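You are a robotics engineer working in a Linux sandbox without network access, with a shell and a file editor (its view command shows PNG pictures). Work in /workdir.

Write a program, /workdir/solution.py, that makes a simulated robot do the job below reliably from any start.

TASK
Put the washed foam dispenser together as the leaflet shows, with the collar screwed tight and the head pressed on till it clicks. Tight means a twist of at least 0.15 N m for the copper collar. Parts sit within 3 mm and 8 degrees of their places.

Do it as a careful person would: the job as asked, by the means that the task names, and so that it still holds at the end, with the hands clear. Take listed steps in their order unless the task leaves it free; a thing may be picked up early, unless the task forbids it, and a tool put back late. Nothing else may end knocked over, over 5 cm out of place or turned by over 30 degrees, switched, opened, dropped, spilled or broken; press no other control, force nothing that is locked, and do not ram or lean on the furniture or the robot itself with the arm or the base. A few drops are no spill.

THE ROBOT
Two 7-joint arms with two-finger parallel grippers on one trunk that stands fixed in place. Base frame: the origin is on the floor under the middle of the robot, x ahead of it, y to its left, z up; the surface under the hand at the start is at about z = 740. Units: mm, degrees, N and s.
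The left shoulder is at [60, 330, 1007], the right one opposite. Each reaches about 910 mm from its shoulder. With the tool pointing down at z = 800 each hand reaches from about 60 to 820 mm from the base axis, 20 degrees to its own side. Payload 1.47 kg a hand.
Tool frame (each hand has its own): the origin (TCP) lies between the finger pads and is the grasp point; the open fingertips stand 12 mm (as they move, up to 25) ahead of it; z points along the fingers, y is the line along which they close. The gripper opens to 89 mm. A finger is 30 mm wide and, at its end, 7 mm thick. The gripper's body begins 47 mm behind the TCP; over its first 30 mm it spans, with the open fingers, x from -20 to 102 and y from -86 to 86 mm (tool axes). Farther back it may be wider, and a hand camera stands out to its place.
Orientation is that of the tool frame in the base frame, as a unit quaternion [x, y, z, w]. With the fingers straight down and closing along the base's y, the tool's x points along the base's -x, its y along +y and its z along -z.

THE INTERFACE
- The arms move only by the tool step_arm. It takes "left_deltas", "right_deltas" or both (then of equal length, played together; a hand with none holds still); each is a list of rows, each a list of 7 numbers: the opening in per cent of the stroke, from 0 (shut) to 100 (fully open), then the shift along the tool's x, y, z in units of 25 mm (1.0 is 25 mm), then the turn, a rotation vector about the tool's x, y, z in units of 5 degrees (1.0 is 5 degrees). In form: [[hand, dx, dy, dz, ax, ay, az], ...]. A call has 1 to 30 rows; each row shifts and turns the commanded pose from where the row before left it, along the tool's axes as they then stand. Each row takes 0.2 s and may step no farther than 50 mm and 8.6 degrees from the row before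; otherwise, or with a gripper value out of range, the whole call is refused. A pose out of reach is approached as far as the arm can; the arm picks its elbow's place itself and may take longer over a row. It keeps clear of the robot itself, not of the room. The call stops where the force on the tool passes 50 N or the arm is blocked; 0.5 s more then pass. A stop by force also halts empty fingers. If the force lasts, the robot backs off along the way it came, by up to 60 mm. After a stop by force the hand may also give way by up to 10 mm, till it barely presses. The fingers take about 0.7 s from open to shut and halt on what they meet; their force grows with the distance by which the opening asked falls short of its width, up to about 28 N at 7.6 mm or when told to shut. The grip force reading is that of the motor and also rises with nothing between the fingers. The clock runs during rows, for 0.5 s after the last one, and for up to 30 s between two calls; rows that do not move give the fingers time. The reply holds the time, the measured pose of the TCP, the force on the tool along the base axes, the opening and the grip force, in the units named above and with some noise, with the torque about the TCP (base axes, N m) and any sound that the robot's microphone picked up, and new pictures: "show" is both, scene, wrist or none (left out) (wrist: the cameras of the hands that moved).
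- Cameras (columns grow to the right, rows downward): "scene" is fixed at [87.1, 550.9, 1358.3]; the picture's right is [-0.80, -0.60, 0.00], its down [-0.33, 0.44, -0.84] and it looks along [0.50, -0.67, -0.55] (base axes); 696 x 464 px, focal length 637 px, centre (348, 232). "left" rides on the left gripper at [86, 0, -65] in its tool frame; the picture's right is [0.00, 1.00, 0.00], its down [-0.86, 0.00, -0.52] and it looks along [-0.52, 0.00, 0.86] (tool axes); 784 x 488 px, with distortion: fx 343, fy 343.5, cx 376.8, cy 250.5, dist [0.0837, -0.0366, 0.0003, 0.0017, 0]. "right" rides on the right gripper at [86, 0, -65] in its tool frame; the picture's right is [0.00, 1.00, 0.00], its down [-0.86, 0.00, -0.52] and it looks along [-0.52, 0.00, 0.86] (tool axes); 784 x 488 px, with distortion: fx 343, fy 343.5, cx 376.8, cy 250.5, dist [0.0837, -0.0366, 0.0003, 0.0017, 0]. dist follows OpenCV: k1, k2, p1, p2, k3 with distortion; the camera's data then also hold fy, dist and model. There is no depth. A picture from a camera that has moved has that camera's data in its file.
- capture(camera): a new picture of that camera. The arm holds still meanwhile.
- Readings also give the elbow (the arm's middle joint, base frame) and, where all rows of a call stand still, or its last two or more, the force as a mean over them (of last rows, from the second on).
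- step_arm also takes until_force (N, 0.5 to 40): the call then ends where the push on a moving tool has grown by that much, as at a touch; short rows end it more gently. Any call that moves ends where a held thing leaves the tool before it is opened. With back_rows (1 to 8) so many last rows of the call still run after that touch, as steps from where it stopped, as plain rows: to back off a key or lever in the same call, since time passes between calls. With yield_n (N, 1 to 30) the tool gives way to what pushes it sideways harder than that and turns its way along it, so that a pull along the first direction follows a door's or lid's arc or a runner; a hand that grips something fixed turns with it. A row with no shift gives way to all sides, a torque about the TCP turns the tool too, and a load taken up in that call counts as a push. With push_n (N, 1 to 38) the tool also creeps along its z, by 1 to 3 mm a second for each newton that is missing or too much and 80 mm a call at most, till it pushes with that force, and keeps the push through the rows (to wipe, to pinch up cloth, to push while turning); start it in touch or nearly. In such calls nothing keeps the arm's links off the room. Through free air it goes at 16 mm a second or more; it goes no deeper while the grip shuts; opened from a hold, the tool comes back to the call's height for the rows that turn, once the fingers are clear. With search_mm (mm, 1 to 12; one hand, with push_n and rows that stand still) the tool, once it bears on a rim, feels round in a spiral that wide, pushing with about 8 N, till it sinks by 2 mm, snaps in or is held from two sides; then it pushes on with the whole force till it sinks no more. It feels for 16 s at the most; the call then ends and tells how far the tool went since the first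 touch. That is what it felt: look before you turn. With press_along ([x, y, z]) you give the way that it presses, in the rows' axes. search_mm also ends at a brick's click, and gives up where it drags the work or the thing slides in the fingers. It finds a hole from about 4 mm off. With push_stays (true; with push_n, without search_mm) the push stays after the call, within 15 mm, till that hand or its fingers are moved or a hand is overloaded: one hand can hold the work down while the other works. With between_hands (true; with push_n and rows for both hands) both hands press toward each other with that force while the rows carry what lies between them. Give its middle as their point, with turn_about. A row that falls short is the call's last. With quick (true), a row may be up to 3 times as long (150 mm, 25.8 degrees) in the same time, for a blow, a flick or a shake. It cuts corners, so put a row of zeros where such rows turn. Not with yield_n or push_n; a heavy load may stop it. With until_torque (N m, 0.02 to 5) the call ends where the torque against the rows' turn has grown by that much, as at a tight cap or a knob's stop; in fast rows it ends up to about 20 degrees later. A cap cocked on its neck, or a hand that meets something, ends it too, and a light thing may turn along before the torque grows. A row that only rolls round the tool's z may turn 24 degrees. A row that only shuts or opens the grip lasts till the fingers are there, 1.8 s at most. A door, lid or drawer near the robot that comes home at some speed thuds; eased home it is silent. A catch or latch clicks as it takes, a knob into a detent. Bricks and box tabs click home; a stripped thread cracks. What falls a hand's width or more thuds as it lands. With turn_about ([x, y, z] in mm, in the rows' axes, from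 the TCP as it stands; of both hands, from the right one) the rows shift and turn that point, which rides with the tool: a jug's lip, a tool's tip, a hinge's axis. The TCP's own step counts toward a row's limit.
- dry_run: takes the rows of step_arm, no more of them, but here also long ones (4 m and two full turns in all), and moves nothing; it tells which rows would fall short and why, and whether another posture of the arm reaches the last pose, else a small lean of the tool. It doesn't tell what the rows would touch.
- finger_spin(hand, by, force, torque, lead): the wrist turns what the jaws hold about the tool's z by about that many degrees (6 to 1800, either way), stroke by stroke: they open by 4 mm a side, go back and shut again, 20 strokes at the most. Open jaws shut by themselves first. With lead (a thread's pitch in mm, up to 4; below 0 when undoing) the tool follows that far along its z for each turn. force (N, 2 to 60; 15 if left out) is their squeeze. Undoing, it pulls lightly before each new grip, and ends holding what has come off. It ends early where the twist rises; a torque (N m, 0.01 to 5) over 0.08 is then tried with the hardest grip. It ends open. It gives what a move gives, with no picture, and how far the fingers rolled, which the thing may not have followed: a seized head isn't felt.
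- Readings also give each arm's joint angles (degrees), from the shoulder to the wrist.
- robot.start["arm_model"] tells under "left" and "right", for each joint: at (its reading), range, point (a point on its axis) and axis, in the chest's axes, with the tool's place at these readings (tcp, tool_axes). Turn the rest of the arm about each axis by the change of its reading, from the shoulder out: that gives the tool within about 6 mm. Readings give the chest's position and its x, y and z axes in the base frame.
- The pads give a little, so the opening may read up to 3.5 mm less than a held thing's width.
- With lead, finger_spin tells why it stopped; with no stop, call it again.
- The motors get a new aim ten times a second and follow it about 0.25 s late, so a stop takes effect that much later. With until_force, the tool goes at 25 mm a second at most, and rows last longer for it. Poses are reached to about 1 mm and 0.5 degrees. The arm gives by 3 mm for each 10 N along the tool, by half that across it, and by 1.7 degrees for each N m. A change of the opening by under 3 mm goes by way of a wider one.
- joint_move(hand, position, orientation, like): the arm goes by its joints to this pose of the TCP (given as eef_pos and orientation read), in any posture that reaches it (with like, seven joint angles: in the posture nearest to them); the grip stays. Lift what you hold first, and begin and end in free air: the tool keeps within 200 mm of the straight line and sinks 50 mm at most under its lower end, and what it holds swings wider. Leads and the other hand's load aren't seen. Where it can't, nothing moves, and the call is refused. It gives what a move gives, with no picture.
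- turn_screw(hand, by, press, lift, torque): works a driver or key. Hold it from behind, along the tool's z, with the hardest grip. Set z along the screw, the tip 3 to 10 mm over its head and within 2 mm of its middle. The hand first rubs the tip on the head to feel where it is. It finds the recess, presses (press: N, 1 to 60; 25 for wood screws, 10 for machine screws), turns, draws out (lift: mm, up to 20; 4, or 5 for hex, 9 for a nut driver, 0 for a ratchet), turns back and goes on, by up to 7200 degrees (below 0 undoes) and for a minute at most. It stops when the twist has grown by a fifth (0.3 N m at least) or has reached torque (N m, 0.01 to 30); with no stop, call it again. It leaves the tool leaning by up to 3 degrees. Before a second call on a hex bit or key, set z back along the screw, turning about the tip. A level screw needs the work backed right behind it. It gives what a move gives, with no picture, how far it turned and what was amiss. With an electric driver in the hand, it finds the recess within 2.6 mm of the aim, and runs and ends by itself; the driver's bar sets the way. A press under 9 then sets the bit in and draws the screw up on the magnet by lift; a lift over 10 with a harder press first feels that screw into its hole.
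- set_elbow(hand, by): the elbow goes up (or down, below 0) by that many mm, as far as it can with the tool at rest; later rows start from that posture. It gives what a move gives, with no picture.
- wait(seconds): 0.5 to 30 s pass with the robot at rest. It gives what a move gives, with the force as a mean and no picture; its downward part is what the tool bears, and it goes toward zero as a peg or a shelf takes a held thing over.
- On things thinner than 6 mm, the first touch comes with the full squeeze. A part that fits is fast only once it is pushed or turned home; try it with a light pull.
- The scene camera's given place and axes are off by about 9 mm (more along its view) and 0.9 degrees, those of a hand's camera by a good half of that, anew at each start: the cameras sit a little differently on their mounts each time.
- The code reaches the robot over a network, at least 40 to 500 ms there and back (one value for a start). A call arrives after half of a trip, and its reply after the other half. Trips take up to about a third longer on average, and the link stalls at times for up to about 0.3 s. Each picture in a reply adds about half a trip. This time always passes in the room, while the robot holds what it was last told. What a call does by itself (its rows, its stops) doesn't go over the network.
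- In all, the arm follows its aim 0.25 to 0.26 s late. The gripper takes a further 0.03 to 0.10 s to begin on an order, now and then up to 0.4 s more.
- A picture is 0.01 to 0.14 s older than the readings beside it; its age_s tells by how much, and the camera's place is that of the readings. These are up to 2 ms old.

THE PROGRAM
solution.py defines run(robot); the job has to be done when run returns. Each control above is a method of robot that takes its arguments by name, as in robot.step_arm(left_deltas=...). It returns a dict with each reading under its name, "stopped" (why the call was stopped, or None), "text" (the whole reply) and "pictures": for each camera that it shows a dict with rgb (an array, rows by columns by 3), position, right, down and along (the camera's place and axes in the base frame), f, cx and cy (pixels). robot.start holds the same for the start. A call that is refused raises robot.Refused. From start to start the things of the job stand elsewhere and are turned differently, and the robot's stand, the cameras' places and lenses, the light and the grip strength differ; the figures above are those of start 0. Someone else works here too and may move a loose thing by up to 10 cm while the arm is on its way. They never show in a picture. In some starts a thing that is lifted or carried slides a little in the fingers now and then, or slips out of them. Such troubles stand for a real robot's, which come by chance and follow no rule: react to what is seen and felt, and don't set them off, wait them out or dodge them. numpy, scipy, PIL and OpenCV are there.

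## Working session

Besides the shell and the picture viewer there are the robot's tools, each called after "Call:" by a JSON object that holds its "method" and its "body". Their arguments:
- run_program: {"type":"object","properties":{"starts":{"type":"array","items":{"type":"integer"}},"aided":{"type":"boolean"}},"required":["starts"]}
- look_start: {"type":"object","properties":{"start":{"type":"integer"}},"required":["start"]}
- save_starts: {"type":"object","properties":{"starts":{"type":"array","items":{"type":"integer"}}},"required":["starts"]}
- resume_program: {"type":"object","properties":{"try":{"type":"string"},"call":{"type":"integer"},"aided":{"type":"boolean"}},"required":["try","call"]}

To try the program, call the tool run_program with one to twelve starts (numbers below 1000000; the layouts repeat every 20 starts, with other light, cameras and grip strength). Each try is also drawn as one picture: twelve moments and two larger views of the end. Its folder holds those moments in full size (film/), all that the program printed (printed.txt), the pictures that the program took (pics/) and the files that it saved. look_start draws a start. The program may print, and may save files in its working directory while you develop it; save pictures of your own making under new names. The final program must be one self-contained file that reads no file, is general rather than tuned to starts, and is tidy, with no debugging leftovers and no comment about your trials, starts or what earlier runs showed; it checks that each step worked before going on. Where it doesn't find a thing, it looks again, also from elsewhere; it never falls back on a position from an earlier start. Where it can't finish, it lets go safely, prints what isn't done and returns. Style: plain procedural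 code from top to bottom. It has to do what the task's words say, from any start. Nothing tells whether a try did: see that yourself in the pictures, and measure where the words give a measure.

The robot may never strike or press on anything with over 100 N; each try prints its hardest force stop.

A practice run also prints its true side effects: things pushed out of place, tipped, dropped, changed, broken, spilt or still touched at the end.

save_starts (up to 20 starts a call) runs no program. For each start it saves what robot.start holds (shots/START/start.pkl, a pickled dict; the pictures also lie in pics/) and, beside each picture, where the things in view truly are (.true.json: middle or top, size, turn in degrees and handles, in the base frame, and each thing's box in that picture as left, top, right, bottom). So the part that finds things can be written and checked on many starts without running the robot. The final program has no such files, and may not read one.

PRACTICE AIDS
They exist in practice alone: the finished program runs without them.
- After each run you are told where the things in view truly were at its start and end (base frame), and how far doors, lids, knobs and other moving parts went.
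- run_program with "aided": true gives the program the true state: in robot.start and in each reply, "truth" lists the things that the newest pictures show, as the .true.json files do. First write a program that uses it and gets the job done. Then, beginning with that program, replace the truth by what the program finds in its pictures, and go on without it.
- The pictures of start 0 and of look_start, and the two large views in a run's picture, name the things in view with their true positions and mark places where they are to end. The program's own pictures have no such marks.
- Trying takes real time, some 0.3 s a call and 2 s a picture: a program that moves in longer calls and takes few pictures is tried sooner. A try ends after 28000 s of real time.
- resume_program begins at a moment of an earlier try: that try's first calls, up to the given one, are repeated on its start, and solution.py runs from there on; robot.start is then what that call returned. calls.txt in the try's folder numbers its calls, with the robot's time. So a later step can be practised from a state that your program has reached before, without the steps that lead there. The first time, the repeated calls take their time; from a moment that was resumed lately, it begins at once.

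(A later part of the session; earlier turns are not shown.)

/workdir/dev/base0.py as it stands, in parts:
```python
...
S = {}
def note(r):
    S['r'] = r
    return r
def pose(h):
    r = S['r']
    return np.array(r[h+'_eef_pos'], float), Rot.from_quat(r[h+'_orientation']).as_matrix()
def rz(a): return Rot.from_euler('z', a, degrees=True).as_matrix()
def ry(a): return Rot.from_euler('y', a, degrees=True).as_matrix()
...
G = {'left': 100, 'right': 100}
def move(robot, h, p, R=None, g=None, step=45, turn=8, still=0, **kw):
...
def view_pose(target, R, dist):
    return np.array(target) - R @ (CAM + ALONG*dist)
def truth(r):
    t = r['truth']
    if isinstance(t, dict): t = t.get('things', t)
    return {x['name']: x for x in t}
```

Call:
{"method": "run_program", "body": {"starts": [0], "aided": true}}

```text
start 0: the program ran to its end; ended at 49 s after 21 calls; force stops 0; side effects: none; picture: runs/002_start0/film.png
truly, at the start (base frame, mm): stoneware dispenser middle [564.0, 68.0, 802.0], turned 21.0 degrees; pump barrel middle [514.0, -147.0, 764.0], turned 90.0 degrees; valve rod middle [434.0, -73.0, 778.0], turned -90.0 degrees; pump spring middle [415.0, 54.0, 758.0], turned -1.0 degrees; pump piston middle [446.0, -107.0, 768.0], turned -2.0 degrees; foam screen middle [404.0, 109.0, 751.0], turned -174.0 degrees; copper collar middle [372.0, -204.0, 759.0], turned 50.0 degrees; foamer head middle [599.0, -224.0, 757.0], turned 54.0 degrees; small silicone mat middle [469.0, -178.0, 753.0], turned -90.0 degrees
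truly, at the end (base frame, mm): stoneware dispenser middle [564.0, 68.0, 802.0], turned 21.0 degrees; pump barrel middle [514.0, -147.0, 764.0], turned 90.0 degrees; valve rod middle [434.0, -73.0, 778.0], turned -90.0 degrees; pump spring middle [415.0, 54.0, 758.0], turned -1.0 degrees; pump piston middle [446.0, -107.0, 768.0], turned -2.0 degrees; foam screen middle [404.0, 109.0, 751.0], turned -174.0 degrees; copper collar middle [372.0, -204.0, 759.0], turned 50.0 degrees; foamer head middle [599.0, -224.0, 757.0], turned 54.0 degrees; foam dispenser leaflet middle [763.0, -16.0, 873.0], turned -89.0 degrees; small silicone mat middle [469.0, -178.0, 753.0], turned -90.0 degrees
9 None [47.6, -0.7, -3.7, 112.3, 0.3, 68.3, -136.2]
move right [603.6  68.  935. ] err [-58.85 -22.    16.51] [-0.06 -8.51 -0.22] F [0.1, -0.4, -0.1] w 88.7 0.0 t 42.0 None [33.2, 63.2, -4.2, 21.2, 16.5, 114.5, -144.7]
move right [534.5  68.  939.8] err [ 1.    2.5  -0.19] [ 0.   -0.28  0.  ] F [0.1, 0.0, -0.8] w 88.7 0.1 t 44.5 None [58.7, 21.2, -16.9, 100.3, -11.1, 45.0, -129.4]
move right [640 150 960] err [-2.   1.6 -3. ] [-0.22  0.2  -0.06] F [-0.2, -0.2, 0.5] w 88.7 0.2 t 46.2 None [55.8, 45.5, -18.4, 63.7, -10.0, 51.2, -130.0]
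move right [640   0 960] err [ 0.4 -4.2 -1.5] [ 0.08 -0.13  0.14] F [-0.1, -0.1, 0.3] w 88.7 0.1 t 48.2 None [52.1, 23.7, -22.4, 99.5, -13.0, 33.5, -137.4]
{'stopped': None, 'text': 'right hand would fall short: row 2 (row 2: the arm is stretched; short by 345.0 mm and 0.0 degrees; no clear posture reaches the last pose from here)', 'right hand would fall short': 'row 2 (row 2: the arm is stretched; short by 345.0 mm and 0.0 degrees; no clear posture reaches the last pose from here)', 'truth': [{'name': 'stoneware dispenser', 'centre': [564.0, 68.0, 802.0], 'size': [60.0, 60.0, 125.0], 'yaw': 21.0, 'tilt': 0, 'foot_top_z': [740.0, 865.0]}, {'name': 'pump barrel', 'centre': [514.0, -147.0, 764.0], 'size': [38.0, 38.0, 118.0], 'yaw': 90.0, 'tilt': 90, 'foot_top_z': [745.0, 784.0]}, {'name': 'valve rod', 'centre': [434.0, -73.0, 778.0], 'size': [12.0, 12.0, 66.0], 'yaw': -90.0, 'tilt': 0, 'foot_top_z': [745.0, 811.0]}, {'name': 'pump spring', 'centre': [415.0, 54.0, 758.0], 'size': [12.0, 12.0, 36.0], 'yaw': -1.0, 'tilt': 0, 'foot_top_z': [740.0, 776.0]}, {'name': 'pump piston', 'centre': [446.0, -107.0, 768.0], 'size': [26.0, 26.0, 47.0], 'yaw': -2.0, 'tilt': 0, 'foot_top_z': [745.0, 792.0]}, {'name': 'foam screen', 'centre': [404.0, 109.0, 751.0], 'size': [11.0, 11.0, 22.0], 'yaw': -174.0, 'tilt': 0, 'foot_top_z': [740.0, 762.0]}, {'name': 'copper collar', 'centre': [372.0, -204.0, 759.0], 'size': [47.0, 47.0, 33.0], 'yaw': 50.0, 'tilt': 7, 'foot_top_z': [739.0, 780.0]}, {'name': 'foamer head', 'centre': [599.0, -224.0, 757.0], 'size': [54.0, 32.0, 34.0], 'yaw': 54.0, 'tilt': 0, 'foot_top_z': [740.0, 774.0]}, {'name': 'foam dispenser leaflet', 'centre': [763.0, -16.0, 873.0], 'size': [420.0, 193.0, 265.0], 'yaw': -89.0, 'tilt': 0, 'foot_top_z': [740.0, 1005.0]}, {'name':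 'small silicone mat', 'centre': [469.0, -178.0, 753.0], 'size': [260.0, 160.0, 26.0], 'yaw': -90.0, 'tilt': 0, 'foot_top_z': [740.0, 766.0]}], 'pictures': {}}
```

```bash
cd /workdir; ls runs/002_start0 runs/002_start0/pics | tr '\n' ' '; grep ^move runs/002_start0/printed.txt; grep -v ^move runs/002_start0/printed.txt | cut -c1-200 | sed -n 2,25p; head -5 runs/002_start0/calls.txt | cut -c1-300; cat runs/002_start0/pics/002_right.json
cat > dev/mont.py <<'E'
import sys,cv2,numpy as np
# usage: mont.py out cols scale crop(x0,y0,x1,y1|-) files...
out,cols,sc,crop=sys.argv[1],int(sys.argv[2]),float(sys.argv[3]),sys.argv[4]
ims=[]
for f in sys.argv[5:]:
    im=cv2.imread(f)
    if crop!='-':
        x0,y0,x1,y1=map(int,crop.split(',')); im=im[y0:y1,x0:x1]
    im=cv2.resize(im,None,fx=sc,fy=sc,interpolation=cv2.INTER_CUBIC if sc>1 else cv2.INTER_AREA)
    cv2.putText(im,f.replace('runs/','').replace('pics/','').replace('.png','')[-28:],(3,12),0,0.4,(0,255,255),1)
    ims.append(im)
H=max(i.shape[0] for i in ims);W=max(i.shape[1] for i in ims)
ims=[cv2.copyMakeBorder(i,0,H-i.shape[0],0,W-i.shape[1],0) for i in ims]
while len(ims)%cols: ims.append(ims[0]*0)
cv2.imwrite(out,np.vstack([np.hstack(ims[i:i+cols]) for i in range(0,len(ims),cols)]))
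E
python3 dev/mont.py v/a.png 4 2 287,170,467,330 $(ls runs/002_start0/pics/*right.png | grep -v 000_ | sed -n 3,14p);python3 dev/mont.py v/b.png 2 1 - $(ls runs/002_start0/pics/*right.png | grep -v 000_| sed -n '1,2p;16,17p')
```

```text
runs/002_start0: calls.txt film film.png pics printed.txt solution.py  runs/002_start0/pics: 000_left.json 000_left.png 000_right.json 000_right.png 000_scene.json 000_scene.png 002_right.json 002_right.png 003_right.json 003_right.png 005_right.json 005_right.png 006_right.json 006_right.png 008_right.json 008_right.png 009_right.json 009_right.png 011_right.json 011_right.png 012_right.json 012_right.png 014_right.json 014_right.png 015_right.json 015_right.png 017_right.json 017_right.png 018_right.json 018_right.png 020_right.json 020_right.png 021_right.json 021_right.png 024_right.json 024_right.png 025_right.json 025_right.png 027_right.json 027_right.png 028_right.json 028_right.png move left [ 350  400 1100] err [ 1.4  4.  -2.6] [-0.34  0.    0.  ] F [-0.3, -0.6, 0.0] w 88.5 0.1 t 2.0 None [38.6, -44.5, -33.1, 124.8, -22.3, 94.2, -168.1]
move right [ 553.5 -147.   850. ] err [ 1.31 -0.1   1.2 ] [-0.05 -0.04  0.25] F [0.7, 0.0, -0.2] w 88.7 0.1 t 4.4 None [29.5, 45.6, -20.3, 71.8, 19.9, 96.0, -172.7]
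move right [ 470.5 -147.   850. ] err [-1.54 -1.   -1.5 ] [ 0.06  0.08 -0.34] F [-0.6, -0.1, -0.6] w 88.7 0.0 t 7.0 None [51.8, -1.4, -27.7, 146.5, -28.1, 18.5, -130.1]
move right [473.5 -73.  850. ] err [-0.45  2.3   0.5 ] [-0.16  0.1   0.28] F [0.4, -0.2, -0.3] w 88.7 0.0 t 9.5 None [42.8, 35.4, -21.9, 89.4, 23.0, 88.2, -166.0]
move right [408. -73. 850.] err [-0.17  1.    0.4 ] [ 0.42 -0.04 -0.39] F [-0.6, 0.0, 0.0] w 88.7 0.0 t 12.1 None [62.1, -3.4, -23.7, 146.8, -34.8, 24.1, -110.8]
move right [ 485.5 -107.   850. ] err [-0.31 -2.2  -0.5 ] [-0.27 -0.26  0.31] F [-0.3, 0.2, 1.0] w 88.7 0.0 t 14.7 None [43.1, 35.3, -26.8, 91.1, 23.1, 88.3, -170.9]
move right [ 407.5 -107.   850. ] err [1.18 0.9  0.2 ] [ 0.04  0.19 -0.23] F [0.2, -0.3, 0.4] w 88.7 0.1 t 17.2 None [59.6, -7.3, -25.8, 150.6, -37.1, 23.6, -113.6]
move right [ 411.5 -204.   850. ] err [1.13 0.7  0.7 ] [ 0.03 -0.15  0.11] F [-0.7, -0.5, -0.7] w 88.7 0.1 t 19.8 None [44.2, 17.2, -31.1, 117.6, 15.1, 78.8, -175.3]
move right [ 322.3 -204.   850. ] err [-0.21 -1.4  -0.3 ] [-0.21  0.08 -0.15] F [-0.2, -0.5, 0.9] w 88.7 0.1 t 22.4 None [34.5, -37.4, -8.9, 175.6, -32.9, 27.3, -125.7]
move right [ 638.5 -224.   850. ] err [-4.96  2.6   1.9 ] [ 0.28 -0.73  0.16] F [0.1, -0.1, 0.1] w 88.7 0.1 t 25.0 None [10.0, 67.5, -5.3, 30.0, 9.2, 112.6, -172.4]
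move right [ 546.8 -224.   850. ] err [-0.22 -1.1  -1.  ] [-0.32  0.19 -0.17] F [-0.4, -0.5, 0.2] w 88.7 0.0 t 27.7 None [20.7, 6.4, -8.3, 138.3, -12.9, 16.5, -155.6]
move right [454.5  54.  850. ] err [ 1.94 -0.6  -0.7 ] [-0.08 -0.04  0.14] F [-0.2, -0.5, -0.4] w 88.7 0.1 t 30.3 None [30.8, 44.0, 8.2, 73.6, 12.7, 87.7, -145.4]
move right [364.1  54.  850. ] err [-0.36 -0.9   0.4 ] [ 0.13  0.19 -0.09] F [1.6, 0.1, -0.4] w 88.7 0.1 t 32.8 None [53.4, 7.9, 2.4, 131.9, -31.7, 32.9, -98.5]
move right [443.4 109.  850. ] err [-1.74  0.4   1.9 ] [-0.03 -0.15 -0.11] F [-0.3, -0.4, -0.3] w 88.7 0.2 t 35.4 None [35.4, 49.7, 9.2, 63.8, 13.4, 90.0, -139.7]
move right [344.3 109.  850. ] err [-0.75  1.9  -1.5 ] [-0.04 -0.04  0.23] F [0.6, 0.3, -0.3] w 88.7 0.1 t 38.0 None [62.8, 14.5, -0.7, 122.8, -29.8, 36.8, -95.0]
move right [ 400    0 1000] err [-0.5 -1.9  0.2] [0.34 0.11 0.  ] F [0.5, -0.4, 0.6] w 88.7 0.0 t 39.9 None [47.6, -0.7, -3.7, 112.3, 0.3, 68.3, -136.2]
move right [603.6  68.  935. ] err [-58.85 -22.    16.51] [-0.06 -8.51 -0.22] F [0.1, -0.4, -0.1] w 88.7 0.0 t 42.0 None [33.2, 63.2, -4.2, 21.2, 16.5, 114.5, -144.7]
move right [534.5  68.  939.8] err [ 1.    2.5  -0.19] [ 0.   -0.28  0.  ] F [0.1, 0.0, -0.8] w 88.7 0.1 t 44.5 None [58.7, 21.2, -16.9, 100.3, -11.1, 45.0, -129.4]
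move right [640 150 960] err [-2.   1.6 -3. ] [-0.22  0.2  -0.06] F [-0.2, -0.2, 0.5] w 88.7 0.2 t 46.2 None [55.8, 45.5, -18.4, 63.7, -10.0, 51.2, -130.0]
move right [640   0 960] err [ 0.4 -4.2 -1.5] [ 0.08 -0.13  0.14] F [-0.1, -0.1, 0.3] w 88.7 0.1 t 48.2 None [52.1, 23.7, -22.4, 99.5, -13.0, 33.5, -137.4]
time_s: 38.0
left_eef_pos: [351.8, 403.1, 1097.3]
left_orientation: [0.0, 1.0, 0.0, 0.0]
left_ft_force: [1.0, -0.2, 0.1]
left_mean force: [0.03, -0.44, -0.01]
left_torque: [-0.01, 0.01, 0.01]
left_gripper_width: 88.5
left_grip_force: 0.0
left_joint angles: [38.6, -44.3, -32.9, 124.8, -22.3, 94.2, -167.9]
left_elbow: [-57.4, 460.5, 1247.4]
right_eef_pos: [343.6, 110.9, 848.5]
right_orientation: [-0.002, 0.985, 0.0, 0.174]
right_ft_force: [0.6, 0.3, -0.3]
right_mean force: [-0.04, 0.15, -0.08]
right_torque: [0.01, 0.03, 0.01]
right_gripper_width: 88.7
right_grip_force: 0.1
right_joint angles: [62.8, 14.5, -0.7, 122.8, -29.8, 36.8, -95.0]
right_elbow: [117.4, -219.9, 1278.7]
right joints allow a turn about the tool's z of: [320.0, -80.0]
chest position: [-0.1, 0.1, 1007.0]
chest axes: [[1.0, 0.0, 0.0], [0.0, 1.0, 0.0], [0.0, 0.0, 1.0]]
{'stopped': None, 'time_s': 38.0, 'left_eef_pos': [351.8, 403.1, 1097.3], 'left_orientation': [0.0, 1.0, 0.0, 0.0], 'left_ft_force': [1.0, -0.2, 0.1], 'left_mean force': [0.03, -0.44, -0.01], 'left_to
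{'stopped': None, 'text': 'right hand would fall short: row 2 (row 2: the arm is stretched; short by 345.0 mm and 0.0 degrees; no clear posture reaches the last pose from here)', 'right hand would fal
1 2.0 s step_arm
2 4.4 s step_arm
3 7.0 s step_arm
4 9.5 s step_arm
5 12.1 s step_arm
{"position": [514.2, -146.7, 951.0], "right": [-0.0039, 1.0, -0.0006], "down": [1.0, 0.0039, 0.0047], "along": [0.0048, -0.0006, -1.0], "f": 343.0, "cx": 376.8, "cy": 250.5, "fy": 343.5, "dist": [0.0837, -0.0366, 0.0003, 0.0017, 0], "model": "radial", "age_s": 0.022}
```

View /workdir/v/a.png

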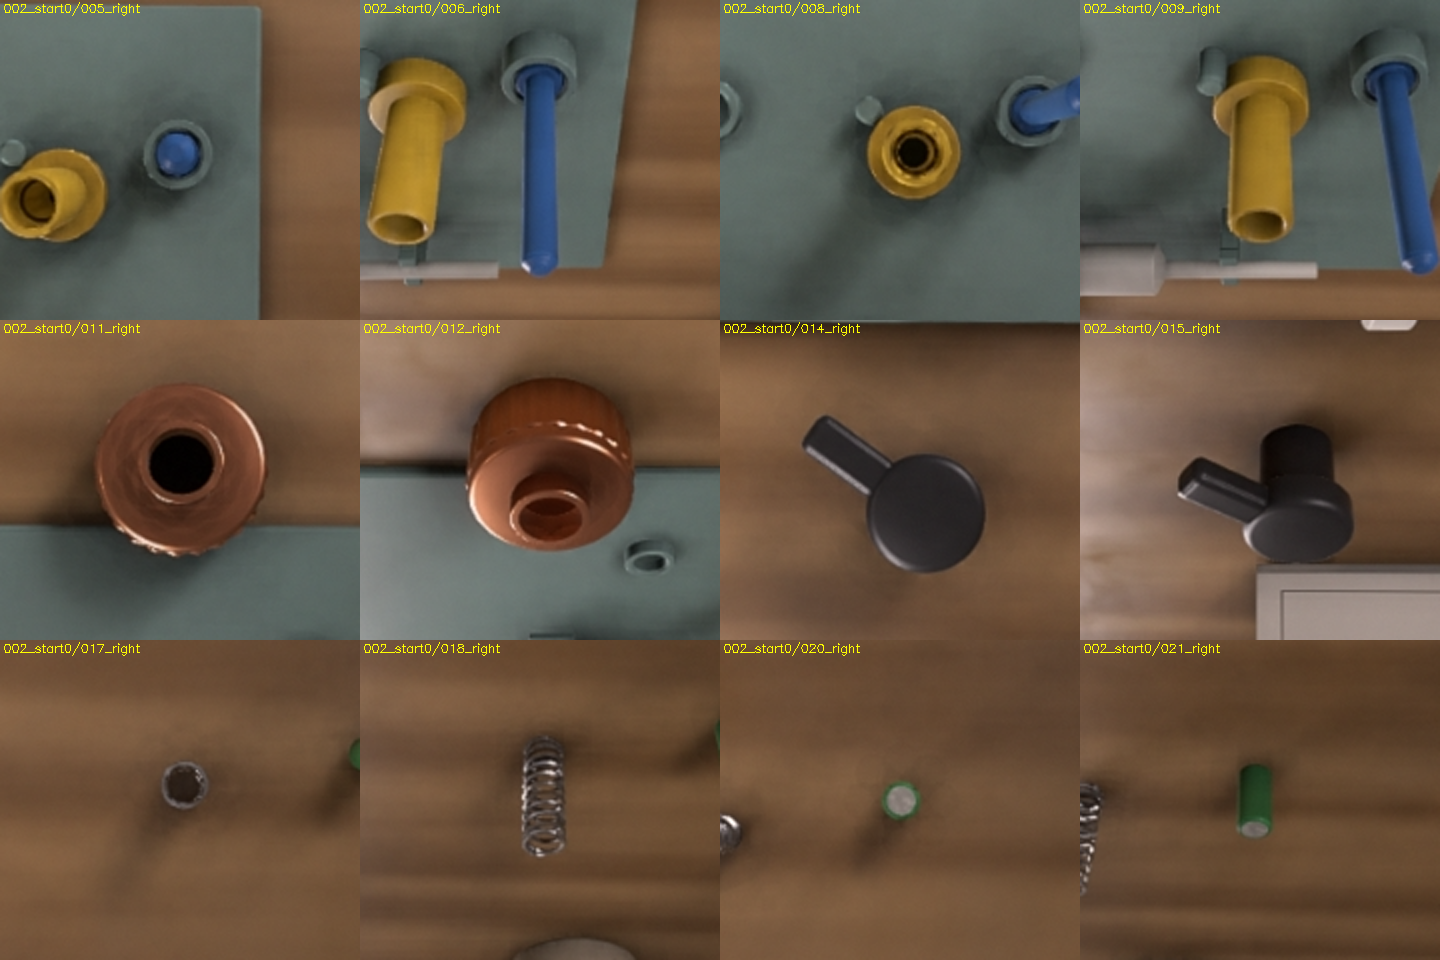

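View /workdir/v/b.png

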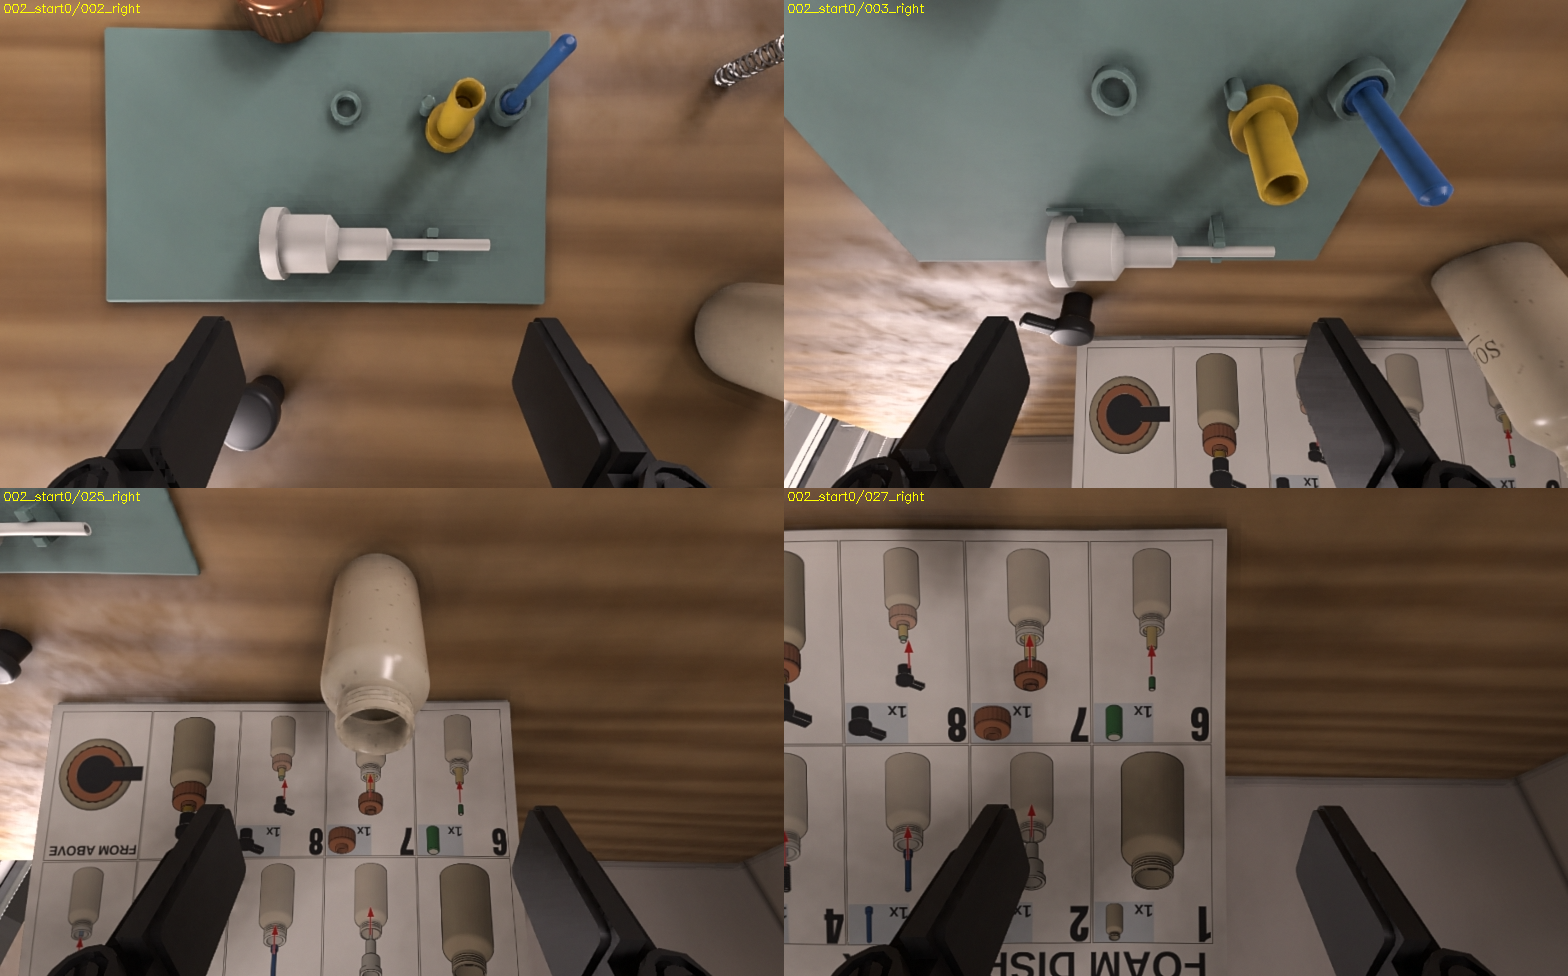

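```bash
cd /workdir; for s in 1 2 3; do cat shots/$s/pics/000_left.json; echo; python3 -c "
import pickle
st=pickle.load(open('shots/$s/start.pkl','rb')); print(st['left_eef_pos'],st['left_orientation'],st['left_joint angles'],st['right_joint angles'],st['pictures']['right']['f'],st['pictures']['scene']['f'])"; done
cat > dev/ba.py <<'E'
import sys,glob,json,cv2,numpy as np,time
from scipy.optimize import least_squares
from scipy.spatial.transform import Rotation as Rot
def load(f):
    j=json.load(open(f.replace('.png','.json'))); j['rgb']=cv2.imread(f)[...,::-1].copy(); return j
fs=sorted(glob.glob(sys.argv[1]+'/pics/*right.png'))
P=[load(f) for f in fs]
sift=cv2.SIFT_create(1500,contrastThreshold=0.02,enable_precise_upscale=True)
F=[]
for p in P:
    k,d=sift.detectAndCompute(cv2.cvtColor(p['rgb'],cv2.COLOR_RGB2GRAY),None); F.append((np.array([x.pt for x in k]),d))
    p['R']=np.array([p['right'],p['down'],p['along']]).T; p['t']=np.array(p['position'])
def rays(p,uv,x):
    K=np.array([[p['f']*(1+x[6]/100),0,p['cx']+x[7]],[0,p['fy']*(1+x[6]/100),p['cy']+x[8]],[0,0,1]])
    n=cv2.undistortPointsIter(uv.reshape(-1,1,2),K,np.array(p['dist'])+[x[9]/100,0,0,0,0],None,None,(3,20,1e-6)).reshape(-1,2)
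    R=p['R']@Rot.from_rotvec(np.radians(x[3:6])).as_matrix()
    d=np.c_[n,np.ones(len(n))]@R.T
    return p['t']+p['R']@x[:3], d/np.linalg.norm(d,axis=1)[:,None]
def res1(i,j,a,b,x):
    o1,d1=rays(P[i],a,x);o2,d2=rays(P[j],b,x)
    n=np.cross(d1,d2);nn=np.linalg.norm(n,axis=1)
    t1=np.einsum('ij,ij->i',np.cross(o2-o1,d2),n)/nn**2;t2=np.einsum('ij,ij->i',np.cross(o2-o1,d1),n)/nn**2
    return n@(o2-o1)/nn/np.hypot(t1,t2)*343,t1,t2,o1+d1*t1[:,None]
M=[]
bf=cv2.BFMatcher()
for i in range(len(P)):
    for j in range(i):
        m=[a for a,b in bf.knnMatch(F[i][1],F[j][1],k=2) if a.distance<.75*b.distance]
        if not m: continue
        a=F[i][0][[x.queryIdx for x in m]];b=F[j][0][[x.trainIdx for x in m]]
        r,t1,t2,X=res1(i,j,a,b,np.zeros(10))
        ok=(abs(r)<10)&(t1>130)&(t2>130)&(t1<1000)&(X[:,2]>700)&(np.linalg.norm(a-b,axis=1)>4)
        if ok.sum()>3: M.append((i,j,a[ok],b[ok]))
print(len(M),sum(len(m[2]) for m in M))
for n in (6,9,10):
    f=lambda x:np.concatenate([res1(*m,np.r_[x,np.zeros(10-n)])[0] for m in M])
    s=least_squares(f,np.zeros(n),loss='soft_l1',f_scale=.5); s=least_squares(f,s.x,loss='cauchy',f_scale=.3)
    print(np.round(s.x,2),np.median(abs(s.fun)),s.cost,np.round(.3*np.sqrt(np.diag(np.linalg.inv(s.jac.T@s.jac))),2))
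x=s.x
for m in M:
    if len(m[2])>50: r=res1(*m,x)[0]; print(m[0],m[1],len(r),np.round([np.median(r),np.median(abs(r))],2),end=' | ')
E
time python3 dev/ba.py runs/002_start0
```

```text
{"position": [218.4, 646.3, 1113.5], "right": [-0.0003, 1.0, -0.0003], "down": [0.8565, 0.0005, 0.5162], "along": [0.5162, -0.0001, -0.8565], "f": 343.0, "cx": 376.8, "cy": 250.5, "fy": 343.5, "dist": [0.0837, -0.0366, 0.0003, 0.0017, 0], "model": "radial", "age_s": 0.082}
[305.0, 646.6, 1047.4] [0.0, 1.0, 0.0, 0.0] [-32.9, -16.0, -16.9, 119.4, -4.7, 76.0, 132.0] [84.3, -18.6, -50.9, 116.6, -14.8, 75.8, -141.3] 343.0 637.4
{"position": [336.1, 327.0, 1115.2], "right": [-0.0012, 1.0, 0.0005], "down": [0.8553, 0.0008, 0.5181], "along": [0.5181, 0.001, -0.8553], "f": 343.0, "cx": 376.8, "cy": 250.5, "fy": 343.5, "dist": [0.0837, -0.0366, 0.0003, 0.0017, 0], "model": "radial", "age_s": 0.032}
[421.9, 327.4, 1049.8] [0.0, 1.0, 0.0, 0.0] [-57.3, -34.8, 43.9, 124.5, 23.5, 82.8, 157.8] [37.8, -6.2, 4.2, 103.6, 0.4, 82.6, -138.1] 343.0 637.4
{"position": [300.7, 254.5, 1182.6], "right": [-0.0001, 1.0, 0.0004], "down": [0.8548, -0.0001, 0.5189], "along": [0.5189, 0.0003, -0.8548], "f": 343.0, "cx": 376.8, "cy": 250.5, "fy": 343.5, "dist": [0.0837, -0.0366, 0.0003, 0.0017, 0], "model": "radial", "age_s": 0.073}
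[386.7, 254.7, 1117.4] [-0.001, 1.0, 0.0, 0.001] [84.4, -45.6, -43.1, 115.5, -29.8, 99.8, -134.2] [30.0, -5.6, 0.0, 110.0, 0.0, 75.6, -150.1] 343.0 637.4
96 2461
[-8.44  2.64 -0.6  -0.16  0.   -0.23] 0.19236870255338293 132.39479602997577 [3.69 0.21 0.1  0.01 0.01 0.  ]
[-8.7   2.47 -0.82 -0.18 -0.03 -0.22  0.09 -0.39  0.07] 0.19167842203160415 132.1601631403036 [3.75 0.25 0.21 0.03 0.02 0.01 0.07 0.18 0.23]
[-7.29  2.48 -0.83 -0.18 -0.04 -0.22  0.13 -0.44  0.02 -0.08] 0.19048129071088982 132.00993894074253 [3.81 0.25 0.21 0.03 0.02 0.01 0.08 0.18 0.24 0.04]
4 2 60 [0.08 0.24] | 6 2 79 [-0.12  0.36] | 6 4 117 [-0.    0.12] | 10 2 63 [-0.11  0.36] | 10 4 55 [0.04 0.16] | 10 6 52 [0.02 0.18] | 14 12 76 [0.12 0.2 ] | 17 16 89 [0.06 0.17] | 18 0 53 [0.   0.14] | 18 2 53 [-0.12  0.19] | 18 4 52 [0.02 0.14] | 18 16 156 [-0.09  0.15] | 18 17 190 [0.05 0.14] | 
real	0m6.452s
user	0m10.821s
sys	0m0.279s
```

```bash
cd /workdir; cat >> dev/base0.py <<'E'
SH = {'left': np.array([60., 330, 1007]), 'right': np.array([60., -330, 1007])}
def wrap(a): return (a+180) % 360 - 180
def ori(yaw, pitch=0):
    """camera side toward azimuth yaw; pitch>0: fingers lean toward the camera side (camera on top)"""
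    return rz(yaw) @ ry(-pitch) @ np.diag([1., -1, -1])
def split(R):
    z = R[:, 2]
    ax = np.cross([0, 0, -1.], z); s = np.linalg.norm(ax)
    sw = ax/s*np.arctan2(s, -z[2]) if s > 1e-9 else np.zeros(3)
    x = Rot.from_rotvec(-sw).apply(R[:, 0])
    return sw, np.degrees(np.arctan2(x[1], x[0]))
def azim(h, p): return np.degrees(np.arctan2(p[1]-SH[h][1], p[0]-SH[h][0]))
def tip(w): return np.sqrt(55**2-(35.5-(89-w)/2)**2)-30
def go(robot, h, p, R, g=None, still=0, **kw):
    p0, R0 = pose(h); p = np.array(p, float)
    if g is not None: G[h] = g
    s0, t0 = split(R0); s1, t1 = split(R)
    j7 = S['r'][h+'_joint angles'][6]*(1 if h == 'left' else -1)
    t0 = azim(h, p0) + j7 + wrap(t0-azim(h, p0)-j7); t1 = azim(h, p)+wrap(t1-azim(h, p))
    n = int(max(1, np.ceil(np.linalg.norm(p-p0)/40), np.ceil(np.hypot(t1-t0, np.degrees(np.linalg.norm(s1-s0)))/7)))
    rows = []; pa, Ra = p0, R0
    for i in range(1, n+1):
        f = i/n
        pb, Rb = p0+(p-p0)*f, Rot.from_rotvec(s0+(s1-s0)*f).as_matrix() @ ori(t0+(t1-t0)*f)
        rows.append([float(v) for v in [G[h], *(Ra.T@(pb-pa)/25), *(np.degrees(Rot.from_matrix(Ra.T@Rb).as_rotvec())/5)]])
        pa, Ra = pb, Rb
    rows += [[G[h],0,0,0,0,0,0]]*still
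    while rows:
        k = dict(kw)
        if len(rows) > 30: k.pop('show', None)
        r = note(robot.step_arm(**{h+'_deltas': rows[:30]}, **k)); rows = rows[30:]
        if r['stopped']: break
    p1, R1 = pose(h)
    print('go  ', h, np.round(p,1), 'err', np.round(p1-p, 2), np.round(np.degrees(Rot.from_matrix(R1@R.T).as_rotvec()), 2), 'F', r[h+'_ft_force'], 'w', r[h+'_gripper_width'], r[h+'_grip_force'], 't', r['time_s'], r['stopped'], r[h+'_joint angles'])
    return r
def grip(robot, h, w, **kw):
    G[h] = float(np.clip(w/0.887, 0, 100))
    r = note(robot.step_arm(**{h+'_deltas': [[G[h],0,0,0,0,0,0]]*2}, **kw))
    print('grip', h, w, '->', r[h+'_gripper_width'], r[h+'_grip_force'], r[h+'_eef_pos'], r.get(h+'_mean force'), r['time_s'], r['stopped'], extra(r))
    return r
def extra(r):
    return [l for l in r['text'].split('\n') if not l.startswith(('left_', 'right_', 'time_s', 'chest', 'left joints', 'right joints'))]
def tell(*names):
    T = truth(S['r'])
    for n, t in T.items():
        if any(k in n for k in names): print('   TRUE', n, t['centre'], t['yaw'], t['tilt'], t['foot_top_z'])
Z = np.array([0, 0, 1.])
E
cat dev/base0.py > solution.py; cat >> solution.py <<'E'
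def run(robot):
    note(robot.start)
    go(robot, 'left', [300, 480, 1080], ori(150))
    T = truth(S['r'])
    h = 'right'
    c = np.array(T['pump barrel']['centre']) + [0, -54.5, 0.3]
    R = ori(90, 45)
    p = c - R[:, 2]*(tip(38)-5)
    go(robot, h, p+Z*150, R, g=62)
    for i in range(3): move(robot, h, p+Z*150, R)
    for i in range(3): move(robot, h, p+Z*40, R)
    move(robot, h, p+Z*40, R, still=1, show='wrist')
    move(robot, h, p, R, until_force=4, step=10)
    move(robot, h, p, R)
    grip(robot, h, 0, show='both'); tell('barrel')
    move(robot, h, p+Z*30, R, step=10); tell('barrel')
    move(robot, h, p+Z*250, R); tell('barrel')
    b = np.array(T['stoneware dispenser']['centre']); b[2] = 865
    R = ori(azim(h, b)+140, -45)
    p = b+Z*4.5 - R[:, 2]*(tip(38)-5)
    go(robot, h, p+Z*135, R)
    move(robot, h, p+Z*130, R); tell('barrel')
    move(robot, h, p+Z*130, R, still=1, show='both'); tell('barrel')
    move(robot, h, p+Z*50, R, step=10, until_force=4); tell('barrel')
    move(robot, h, p+Z*50, R, still=1, show='wrist'); tell('barrel')
    move(robot, h, p+Z*0, R, step=3, until_force=3, show='both'); tell('barrel', 'stone')
    grip(robot, h, 55, show='wrist'); tell('barrel', 'stone')
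    move(robot, h, p+Z*60, R, still=1, show='wrist'); tell('barrel', 'stone')
    R = ori(azim(h, b), 31)
    go(robot, h, view_pose(b, R, 170), R, still=2, show='wrist')
E
```

```text
(no output)
```

Call:
{"method": "run_program", "body": {"starts": [22], "aided": true}}

```text
start 22: the program ran to its end; ended at 56 s after 24 calls; force stops 0; side effects: none; picture: runs/003_start22/film.png
truly, at the start (base frame, mm): stoneware dispenser middle [466.0, 134.0, 802.0], turned -154.0 degrees; pump barrel middle [442.0, -41.0, 764.0], turned 90.0 degrees; valve rod middle [363.0, 34.0, 778.0], turned -91.0 degrees; pump spring middle [402.0, -1.0, 763.0], turned -172.0 degrees; pump piston middle [348.0, 203.0, 763.0], turned 23.0 degrees; foam screen middle [501.0, -77.0, 751.0], turned -106.0 degrees; copper collar middle [301.0, 108.0, 756.0], turned -101.0 degrees; foamer head middle [272.0, -15.0, 757.0], turned -69.0 degrees; foam dispenser leaflet middle [668.0, 72.0, 873.0], turned -104.0 degrees; small silicone mat middle [397.0, -72.0, 753.0], turned -91.0 degrees
truly, at the end (base frame, mm): stoneware dispenser middle [466.0, 134.0, 802.0], turned -154.0 degrees; pump barrel middle [466.0, 134.0, 814.0], turned 3.0 degrees; valve rod middle [363.0, 34.0, 778.0], turned -91.0 degrees; pump spring middle [402.0, -1.0, 763.0], turned -172.0 degrees; pump piston middle [348.0, 203.0, 763.0], turned 23.0 degrees; foam screen middle [501.0, -77.0, 751.0], turned -106.0 degrees; copper collar middle [301.0, 108.0, 756.0], turned -101.0 degrees; foamer head middle [272.0, -15.0, 757.0], turned -69.0 degrees; foam dispenser leaflet middle [668.0, 72.0, 873.0], turned -104.0 degrees; small silicone mat middle [397.0, -72.0, 753.0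], turned -91.0 degrees
2.0, -41.0, 794.0] -13.0 89 [774.0, 815.0]
move right [ 442.  -109.  1027.8] err [ 1.1  -0.61 -1.29] [ 0.08  0.06 -0.15] F [0.2, -1.4, -0.2] w 38.4 27.8 t 30.9 None [14.1, -15.0, -3.0, 132.7, 50.2, 62.9, -103.0]
   TRUE pump barrel [444.0, -42.0, 1014.0] -11.0 90 [994.0, 1034.0]
go   right [ 452.7  131.9 1018. ] err [-0.07  1.07  1.41] [ 0.07 -0.31 -0.23] F [0.0, 0.4, -0.3] w 38.4 27.8 t 35.1 None [17.2, 10.3, 43.8, 111.3, -62.1, 46.6, -90.6]
move right [ 452.7  131.9 1013. ] err [ 0.03 -0.43  0.31] [-0.3   0.18  0.25] F [0.2, 0.0, -0.4] w 38.4 28.1 t 36.1 None [17.1, 10.5, 43.7, 111.9, -62.2, 45.9, -90.9]
   TRUE pump barrel [465.0, 134.0, 945.0] 11.0 0 [886.0, 1004.0]
move right [ 452.7  131.9 1013. ] err [ 0.03 -0.53 -0.29] [-0.23  0.18  0.4 ] F [-0.2, -0.1, 0.8] w 38.4 27.9 t 37.2 None [17.0, 10.5, 43.6, 111.9, -62.2, 45.9, -90.8]
   TRUE pump barrel [465.0, 133.0, 945.0] 11.0 0 [885.0, 1004.0]
move right [452.7 131.9 933. ] err [0.63 0.57 0.01] [ 0.25  0.12 -0.15] F [0.2, 0.0, -1.1] w 38.4 27.4 t 41.5 None [20.8, 18.4, 39.9, 114.7, -75.9, 44.0, -77.0]
   TRUE pump barrel [466.0, 135.0, 865.0] 11.0 1 [806.0, 924.0]
move right [452.7 131.9 933. ] err [-0.17  0.17  0.31] [-0.25 -0.07 -0.1 ] F [0.4, 1.0, 0.2] w 38.4 27.9 t 42.7 None [21.0, 18.3, 39.9, 114.9, -76.1, 44.5, -76.9]
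   TRUE pump barrel [465.0, 134.0, 865.0] 11.0 1 [806.0, 925.0]
move right [452.7 131.9 883. ] err [-0.37  0.07  6.91] [ 0.27 -0.14 -0.14] F [0.7, -1.0, 0.4] w 38.4 28.1 t 46.8 stopped in row 16 (right hand): the force on the tool changed by as much as was asked; the commanded pose now lies on the row's line, as far along as the tool got [23.2, 23.1, 37.4, 115.4, -83.6, 44.1, -69.5]
   TRUE stoneware dispenser [466.0, 134.0, 803.0] -154.0 0 [740.0, 865.0]
   TRUE pump barrel [465.0, 135.0, 822.0] 11.0 1 [762.0, 881.0]
grip right 55 -> 54.6 0.0 [452.3, 132.1, 889.9] [0.14, -0.23, 0.1] 48.4 None []
   TRUE stoneware dispenser [466.0, 134.0, 802.0] -154.0 0 [740.0, 865.0]
   TRUE pump barrel [466.0, 134.0, 814.0] 3.0 0 [755.0, 873.0]
move right [452.7 131.9 943. ] err [0.73 0.57 0.91] [ 0.27 -0.14 -0.14] F [-0.4, -0.2, 0.1] w 54.6 0.0 t 49.9 None [20.8, 17.1, 39.8, 114.6, -74.3, 44.1, -78.4]
   TRUE stoneware dispenser [466.0, 134.0, 802.0] -154.0 0 [740.0, 865.0]
   TRUE pump barrel [466.0, 134.0, 814.0] 3.0 0 [755.0, 873.0]
go   right [440.  104.2 935. ] err [-0.45 -0.43 -0.49] [-0.11  0.13 -0.04] F [0.9, -0.4, -0.5] w 54.6 0.1 t 55.4 None [8.8, 8.7, 39.4, 127.4, -16.3, 15.5, 12.1]
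```

```bash
cd /workdir; d=$(ls -d runs/* | tail -1); cat $d/printed.txt; ls $d/pics/*.png
```

```text
go   left [ 300.  480. 1080.] err [-0.2 -0.1  0.8] [-0.14 -0.08  0.34] F [-0.1, -0.3, -0.2] w 89.0 0.0 t 11.1 None [-38.0, -38.2, 4.0, 131.4, 2.6, 86.8, 115.4]
go   right [ 442.  -109.   927.8] err [-0.9  -0.31  0.21] [-0.03 -0.19 -0.17] F [0.5, -0.3, 0.0] w 55.0 0.0 t 14.8 None [16.3, -6.7, -3.4, 139.8, 59.1, 52.9, -117.2]
move right [ 442.  -109.   927.8] err [1.   0.39 0.91] [0.   0.44 0.01] F [-0.2, -0.4, 0.2] w 55.0 0.0 t 15.8 None [16.3, -6.2, -3.5, 139.1, 58.7, 53.4, -116.6]
move right [ 442.  -109.   927.8] err [-1.3   0.29 -0.99] [ 0.   -0.29  0.06] F [0.1, -0.1, 0.4] w 55.0 0.1 t 16.8 None [16.4, -6.7, -3.4, 139.9, 59.2, 52.7, -117.5]
move right [ 442.  -109.   927.8] err [ 0.7   0.39 -0.59] [ 0.   -0.29  0.06] F [0.7, 0.9, 0.0] w 55.0 0.0 t 17.7 None [16.3, -6.4, -3.4, 139.6, 59.1, 52.8, -117.4]
move right [ 442.  -109.   817.8] err [-0.1  -1.61 -0.29] [ 0.15  0.29 -0.06] F [0.4, -0.3, 0.7] w 55.0 0.1 t 19.1 None [16.6, 9.6, -2.4, 140.0, 73.3, 46.3, -136.6]
move right [ 442.  -109.   817.8] err [ 0.    0.79 -0.19] [ 0.08  0.21 -0.09] F [0.2, -0.2, 1.0] w 55.0 0.0 t 20.1 None [16.8, 9.7, -2.2, 139.8, 73.4, 46.0, -136.4]
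move right [ 442.  -109.   817.8] err [-0.5  -0.01  0.71] [-0.36 -0.07 -0.03] F [0.5, 0.1, 0.5] w 55.0 0.1 t 21.1 None [16.9, 9.1, -2.2, 140.2, 73.3, 45.5, -136.3]
move right [ 442.  -109.   817.8] err [ 0.6  -0.21  0.51] [ 0.33 -0.08  0.41] F [-0.8, -0.3, 0.4] w 55.0 0.2 t 22.2 None [16.6, 9.7, -2.4, 139.8, 73.4, 46.5, -137.2]
move right [ 442.  -109.   777.8] err [-0.4   0.29  0.11] [-0.39  0.11 -0.04] F [0.0, 0.0, 0.1] w 55.0 0.1 t 24.7 None [16.5, 16.4, -1.3, 138.4, 78.8, 44.1, -143.6]
move right [ 442.  -109.   777.8] err [-0.5   0.19 -0.09] [-0.03 -0.41 -0.08] F [0.4, -0.1, -0.3] w 55.0 0.0 t 25.7 None [16.3, 16.4, -1.3, 138.6, 79.5, 44.2, -144.5]
grip right 0 -> 38.4 28.0 [441.7, -109.1, 777.3] [-0.14, 0.08, 0.04] 27.1 None []
   TRUE pump barrel [442.0, -41.0, 765.0] -5.0 90 [745.0, 785.0]
move right [ 442.  -109.   807.8] err [-0.9  -0.01 -0.39] [-0.1  -0.33 -0.05] F [-0.7, -0.4, 0.8] w 38.4 28.3 t 28.9 None [16.4, 11.1, -1.7, 140.0, 75.3, 45.1, -138.9]
   TRUE pump barrel [442.0, -41.0, 794.0] -13.0 89 [774.0, 815.0]
move right [ 442.  -109.  1027.8] err [ 1.1  -0.61 -1.29] [ 0.08  0.06 -0.15] F [0.2, -1.4, -0.2] w 38.4 27.8 t 30.9 None [14.1, -15.0, -3.0, 132.7, 50.2, 62.9, -103.0]
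   TRUE pump barrel [444.0, -42.0, 1014.0] -11.0 90 [994.0, 1034.0]
go   right [ 452.7  131.9 1018. ] err [-0.07  1.07  1.41] [ 0.07 -0.31 -0.23] F [0.0, 0.4, -0.3] w 38.4 27.8 t 35.1 None [17.2, 10.3, 43.8, 111.3, -62.1, 46.6, -90.6]
move right [ 452.7  131.9 1013. ] err [ 0.03 -0.43  0.31] [-0.3   0.18  0.25] F [0.2, 0.0, -0.4] w 38.4 28.1 t 36.1 None [17.1, 10.5, 43.7, 111.9, -62.2, 45.9, -90.9]
   TRUE pump barrel [465.0, 134.0, 945.0] 11.0 0 [886.0, 1004.0]
move right [ 452.7  131.9 1013. ] err [ 0.03 -0.53 -0.29] [-0.23  0.18  0.4 ] F [-0.2, -0.1, 0.8] w 38.4 27.9 t 37.2 None [17.0, 10.5, 43.6, 111.9, -62.2, 45.9, -90.8]
   TRUE pump barrel [465.0, 133.0, 945.0] 11.0 0 [885.0, 1004.0]
move right [452.7 131.9 933. ] err [0.63 0.57 0.01] [ 0.25  0.12 -0.15] F [0.2, 0.0, -1.1] w 38.4 27.4 t 41.5 None [20.8, 18.4, 39.9, 114.7, -75.9, 44.0, -77.0]
   TRUE pump barrel [466.0, 135.0, 865.0] 11.0 1 [806.0, 924.0]
move right [452.7 131.9 933. ] err [-0.17  0.17  0.31] [-0.25 -0.07 -0.1 ] F [0.4, 1.0, 0.2] w 38.4 27.9 t 42.7 None [21.0, 18.3, 39.9, 114.9, -76.1, 44.5, -76.9]
   TRUE pump barrel [465.0, 134.0, 865.0] 11.0 1 [806.0, 925.0]
move right [452.7 131.9 883. ] err [-0.37  0.07  6.91] [ 0.27 -0.14 -0.14] F [0.7, -1.0, 0.4] w 38.4 28.1 t 46.8 stopped in row 16 (right hand): the force on the tool changed by as much as was asked; the commanded pose now lies on the row's line, as far along as the tool got [23.2, 23.1, 37.4, 115.4, -83.6, 44.1, -69.5]
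   TRUE stoneware dispenser [466.0, 134.0, 803.0] -154.0 0 [740.0, 865.0]
   TRUE pump barrel [465.0, 135.0, 822.0] 11.0 1 [762.0, 881.0]
grip right 55 -> 54.6 0.0 [452.3, 132.1, 889.9] [0.14, -0.23, 0.1] 48.4 None []
   TRUE stoneware dispenser [466.0, 134.0, 802.0] -154.0 0 [740.0, 865.0]
   TRUE pump barrel [466.0, 134.0, 814.0] 3.0 0 [755.0, 873.0]
move right [452.7 131.9 943. ] err [0.73 0.57 0.91] [ 0.27 -0.14 -0.14] F [-0.4, -0.2, 0.1] w 54.6 0.0 t 49.9 None [20.8, 17.1, 39.8, 114.6, -74.3, 44.1, -78.4]
   TRUE stoneware dispenser [466.0, 134.0, 802.0] -154.0 0 [740.0, 865.0]
   TRUE pump barrel [466.0, 134.0, 814.0] 3.0 0 [755.0, 873.0]
go   right [440.  104.2 935. ] err [-0.45 -0.43 -0.49] [-0.11  0.13 -0.04] F [0.9, -0.4, -0.5] w 54.6 0.1 t 55.4 None [8.8, 8.7, 39.4, 127.4, -16.3, 15.5, 12.1]
runs/003_start22/pics/000_left.png
runs/003_start22/pics/000_right.png
runs/003_start22/pics/000_scene.png
runs/003_start22/pics/013_right.png
runs/003_start22/pics/017_right.png
runs/003_start22/pics/017_scene.png
runs/003_start22/pics/023_right.png
runs/003_start22/pics/023_scene.png
runs/003_start22/pics/025_right.png
runs/003_start22/pics/027_right.png
runs/003_start22/pics/027_scene.png
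runs/003_start22/pics/028_right.png
runs/003_start22/pics/029_right.png
runs/003_start22/pics/030_right.png
```

```bash
cd /workdir; d=runs/003_start22/pics; python3 dev/mont.py v/a.png 3 1 150,0,650,488 $d/013_right.png $d/017_right.png $d/023_right.png $d/027_right.png $d/029_right.png $d/030_right.png
cat dev/base0.py > solution.py; cat >> solution.py <<'E'
def run(robot):
    note(robot.start)
    h = 'right'
    go(robot, h, [400, -100, 900], ori(30))
    p0, R0 = pose(h); c = p0.copy()
    def st(d, n=1, **kw):
        nonlocal c
        note(robot.step_arm(right_deltas=[[100, *[v/25/n for v in d], 0, 0, 0]]*n, **kw))
        c = c + R0@np.array(d)
        p, R = pose(h)
        print(d, n, kw, np.round(R0.T@(p-c), 1), np.round(np.degrees(Rot.from_matrix(R0.T@R).as_rotvec()), 1))
    for s in (0, 0.05, 0.2, 0.5, 1, 3):
        for sg in (1, 1, 1, -1, -1, -1): st([s*sg, 0, 0])
    for i in range(4):
        st([0, 0, 10], 5); st([0, 0, -10], 5)
    for i in range(3):
        st([0, 0, 10], 5, until_force=3); st([0, 0, -10], 5, until_force=3)
E
```

```text
(no output)
```

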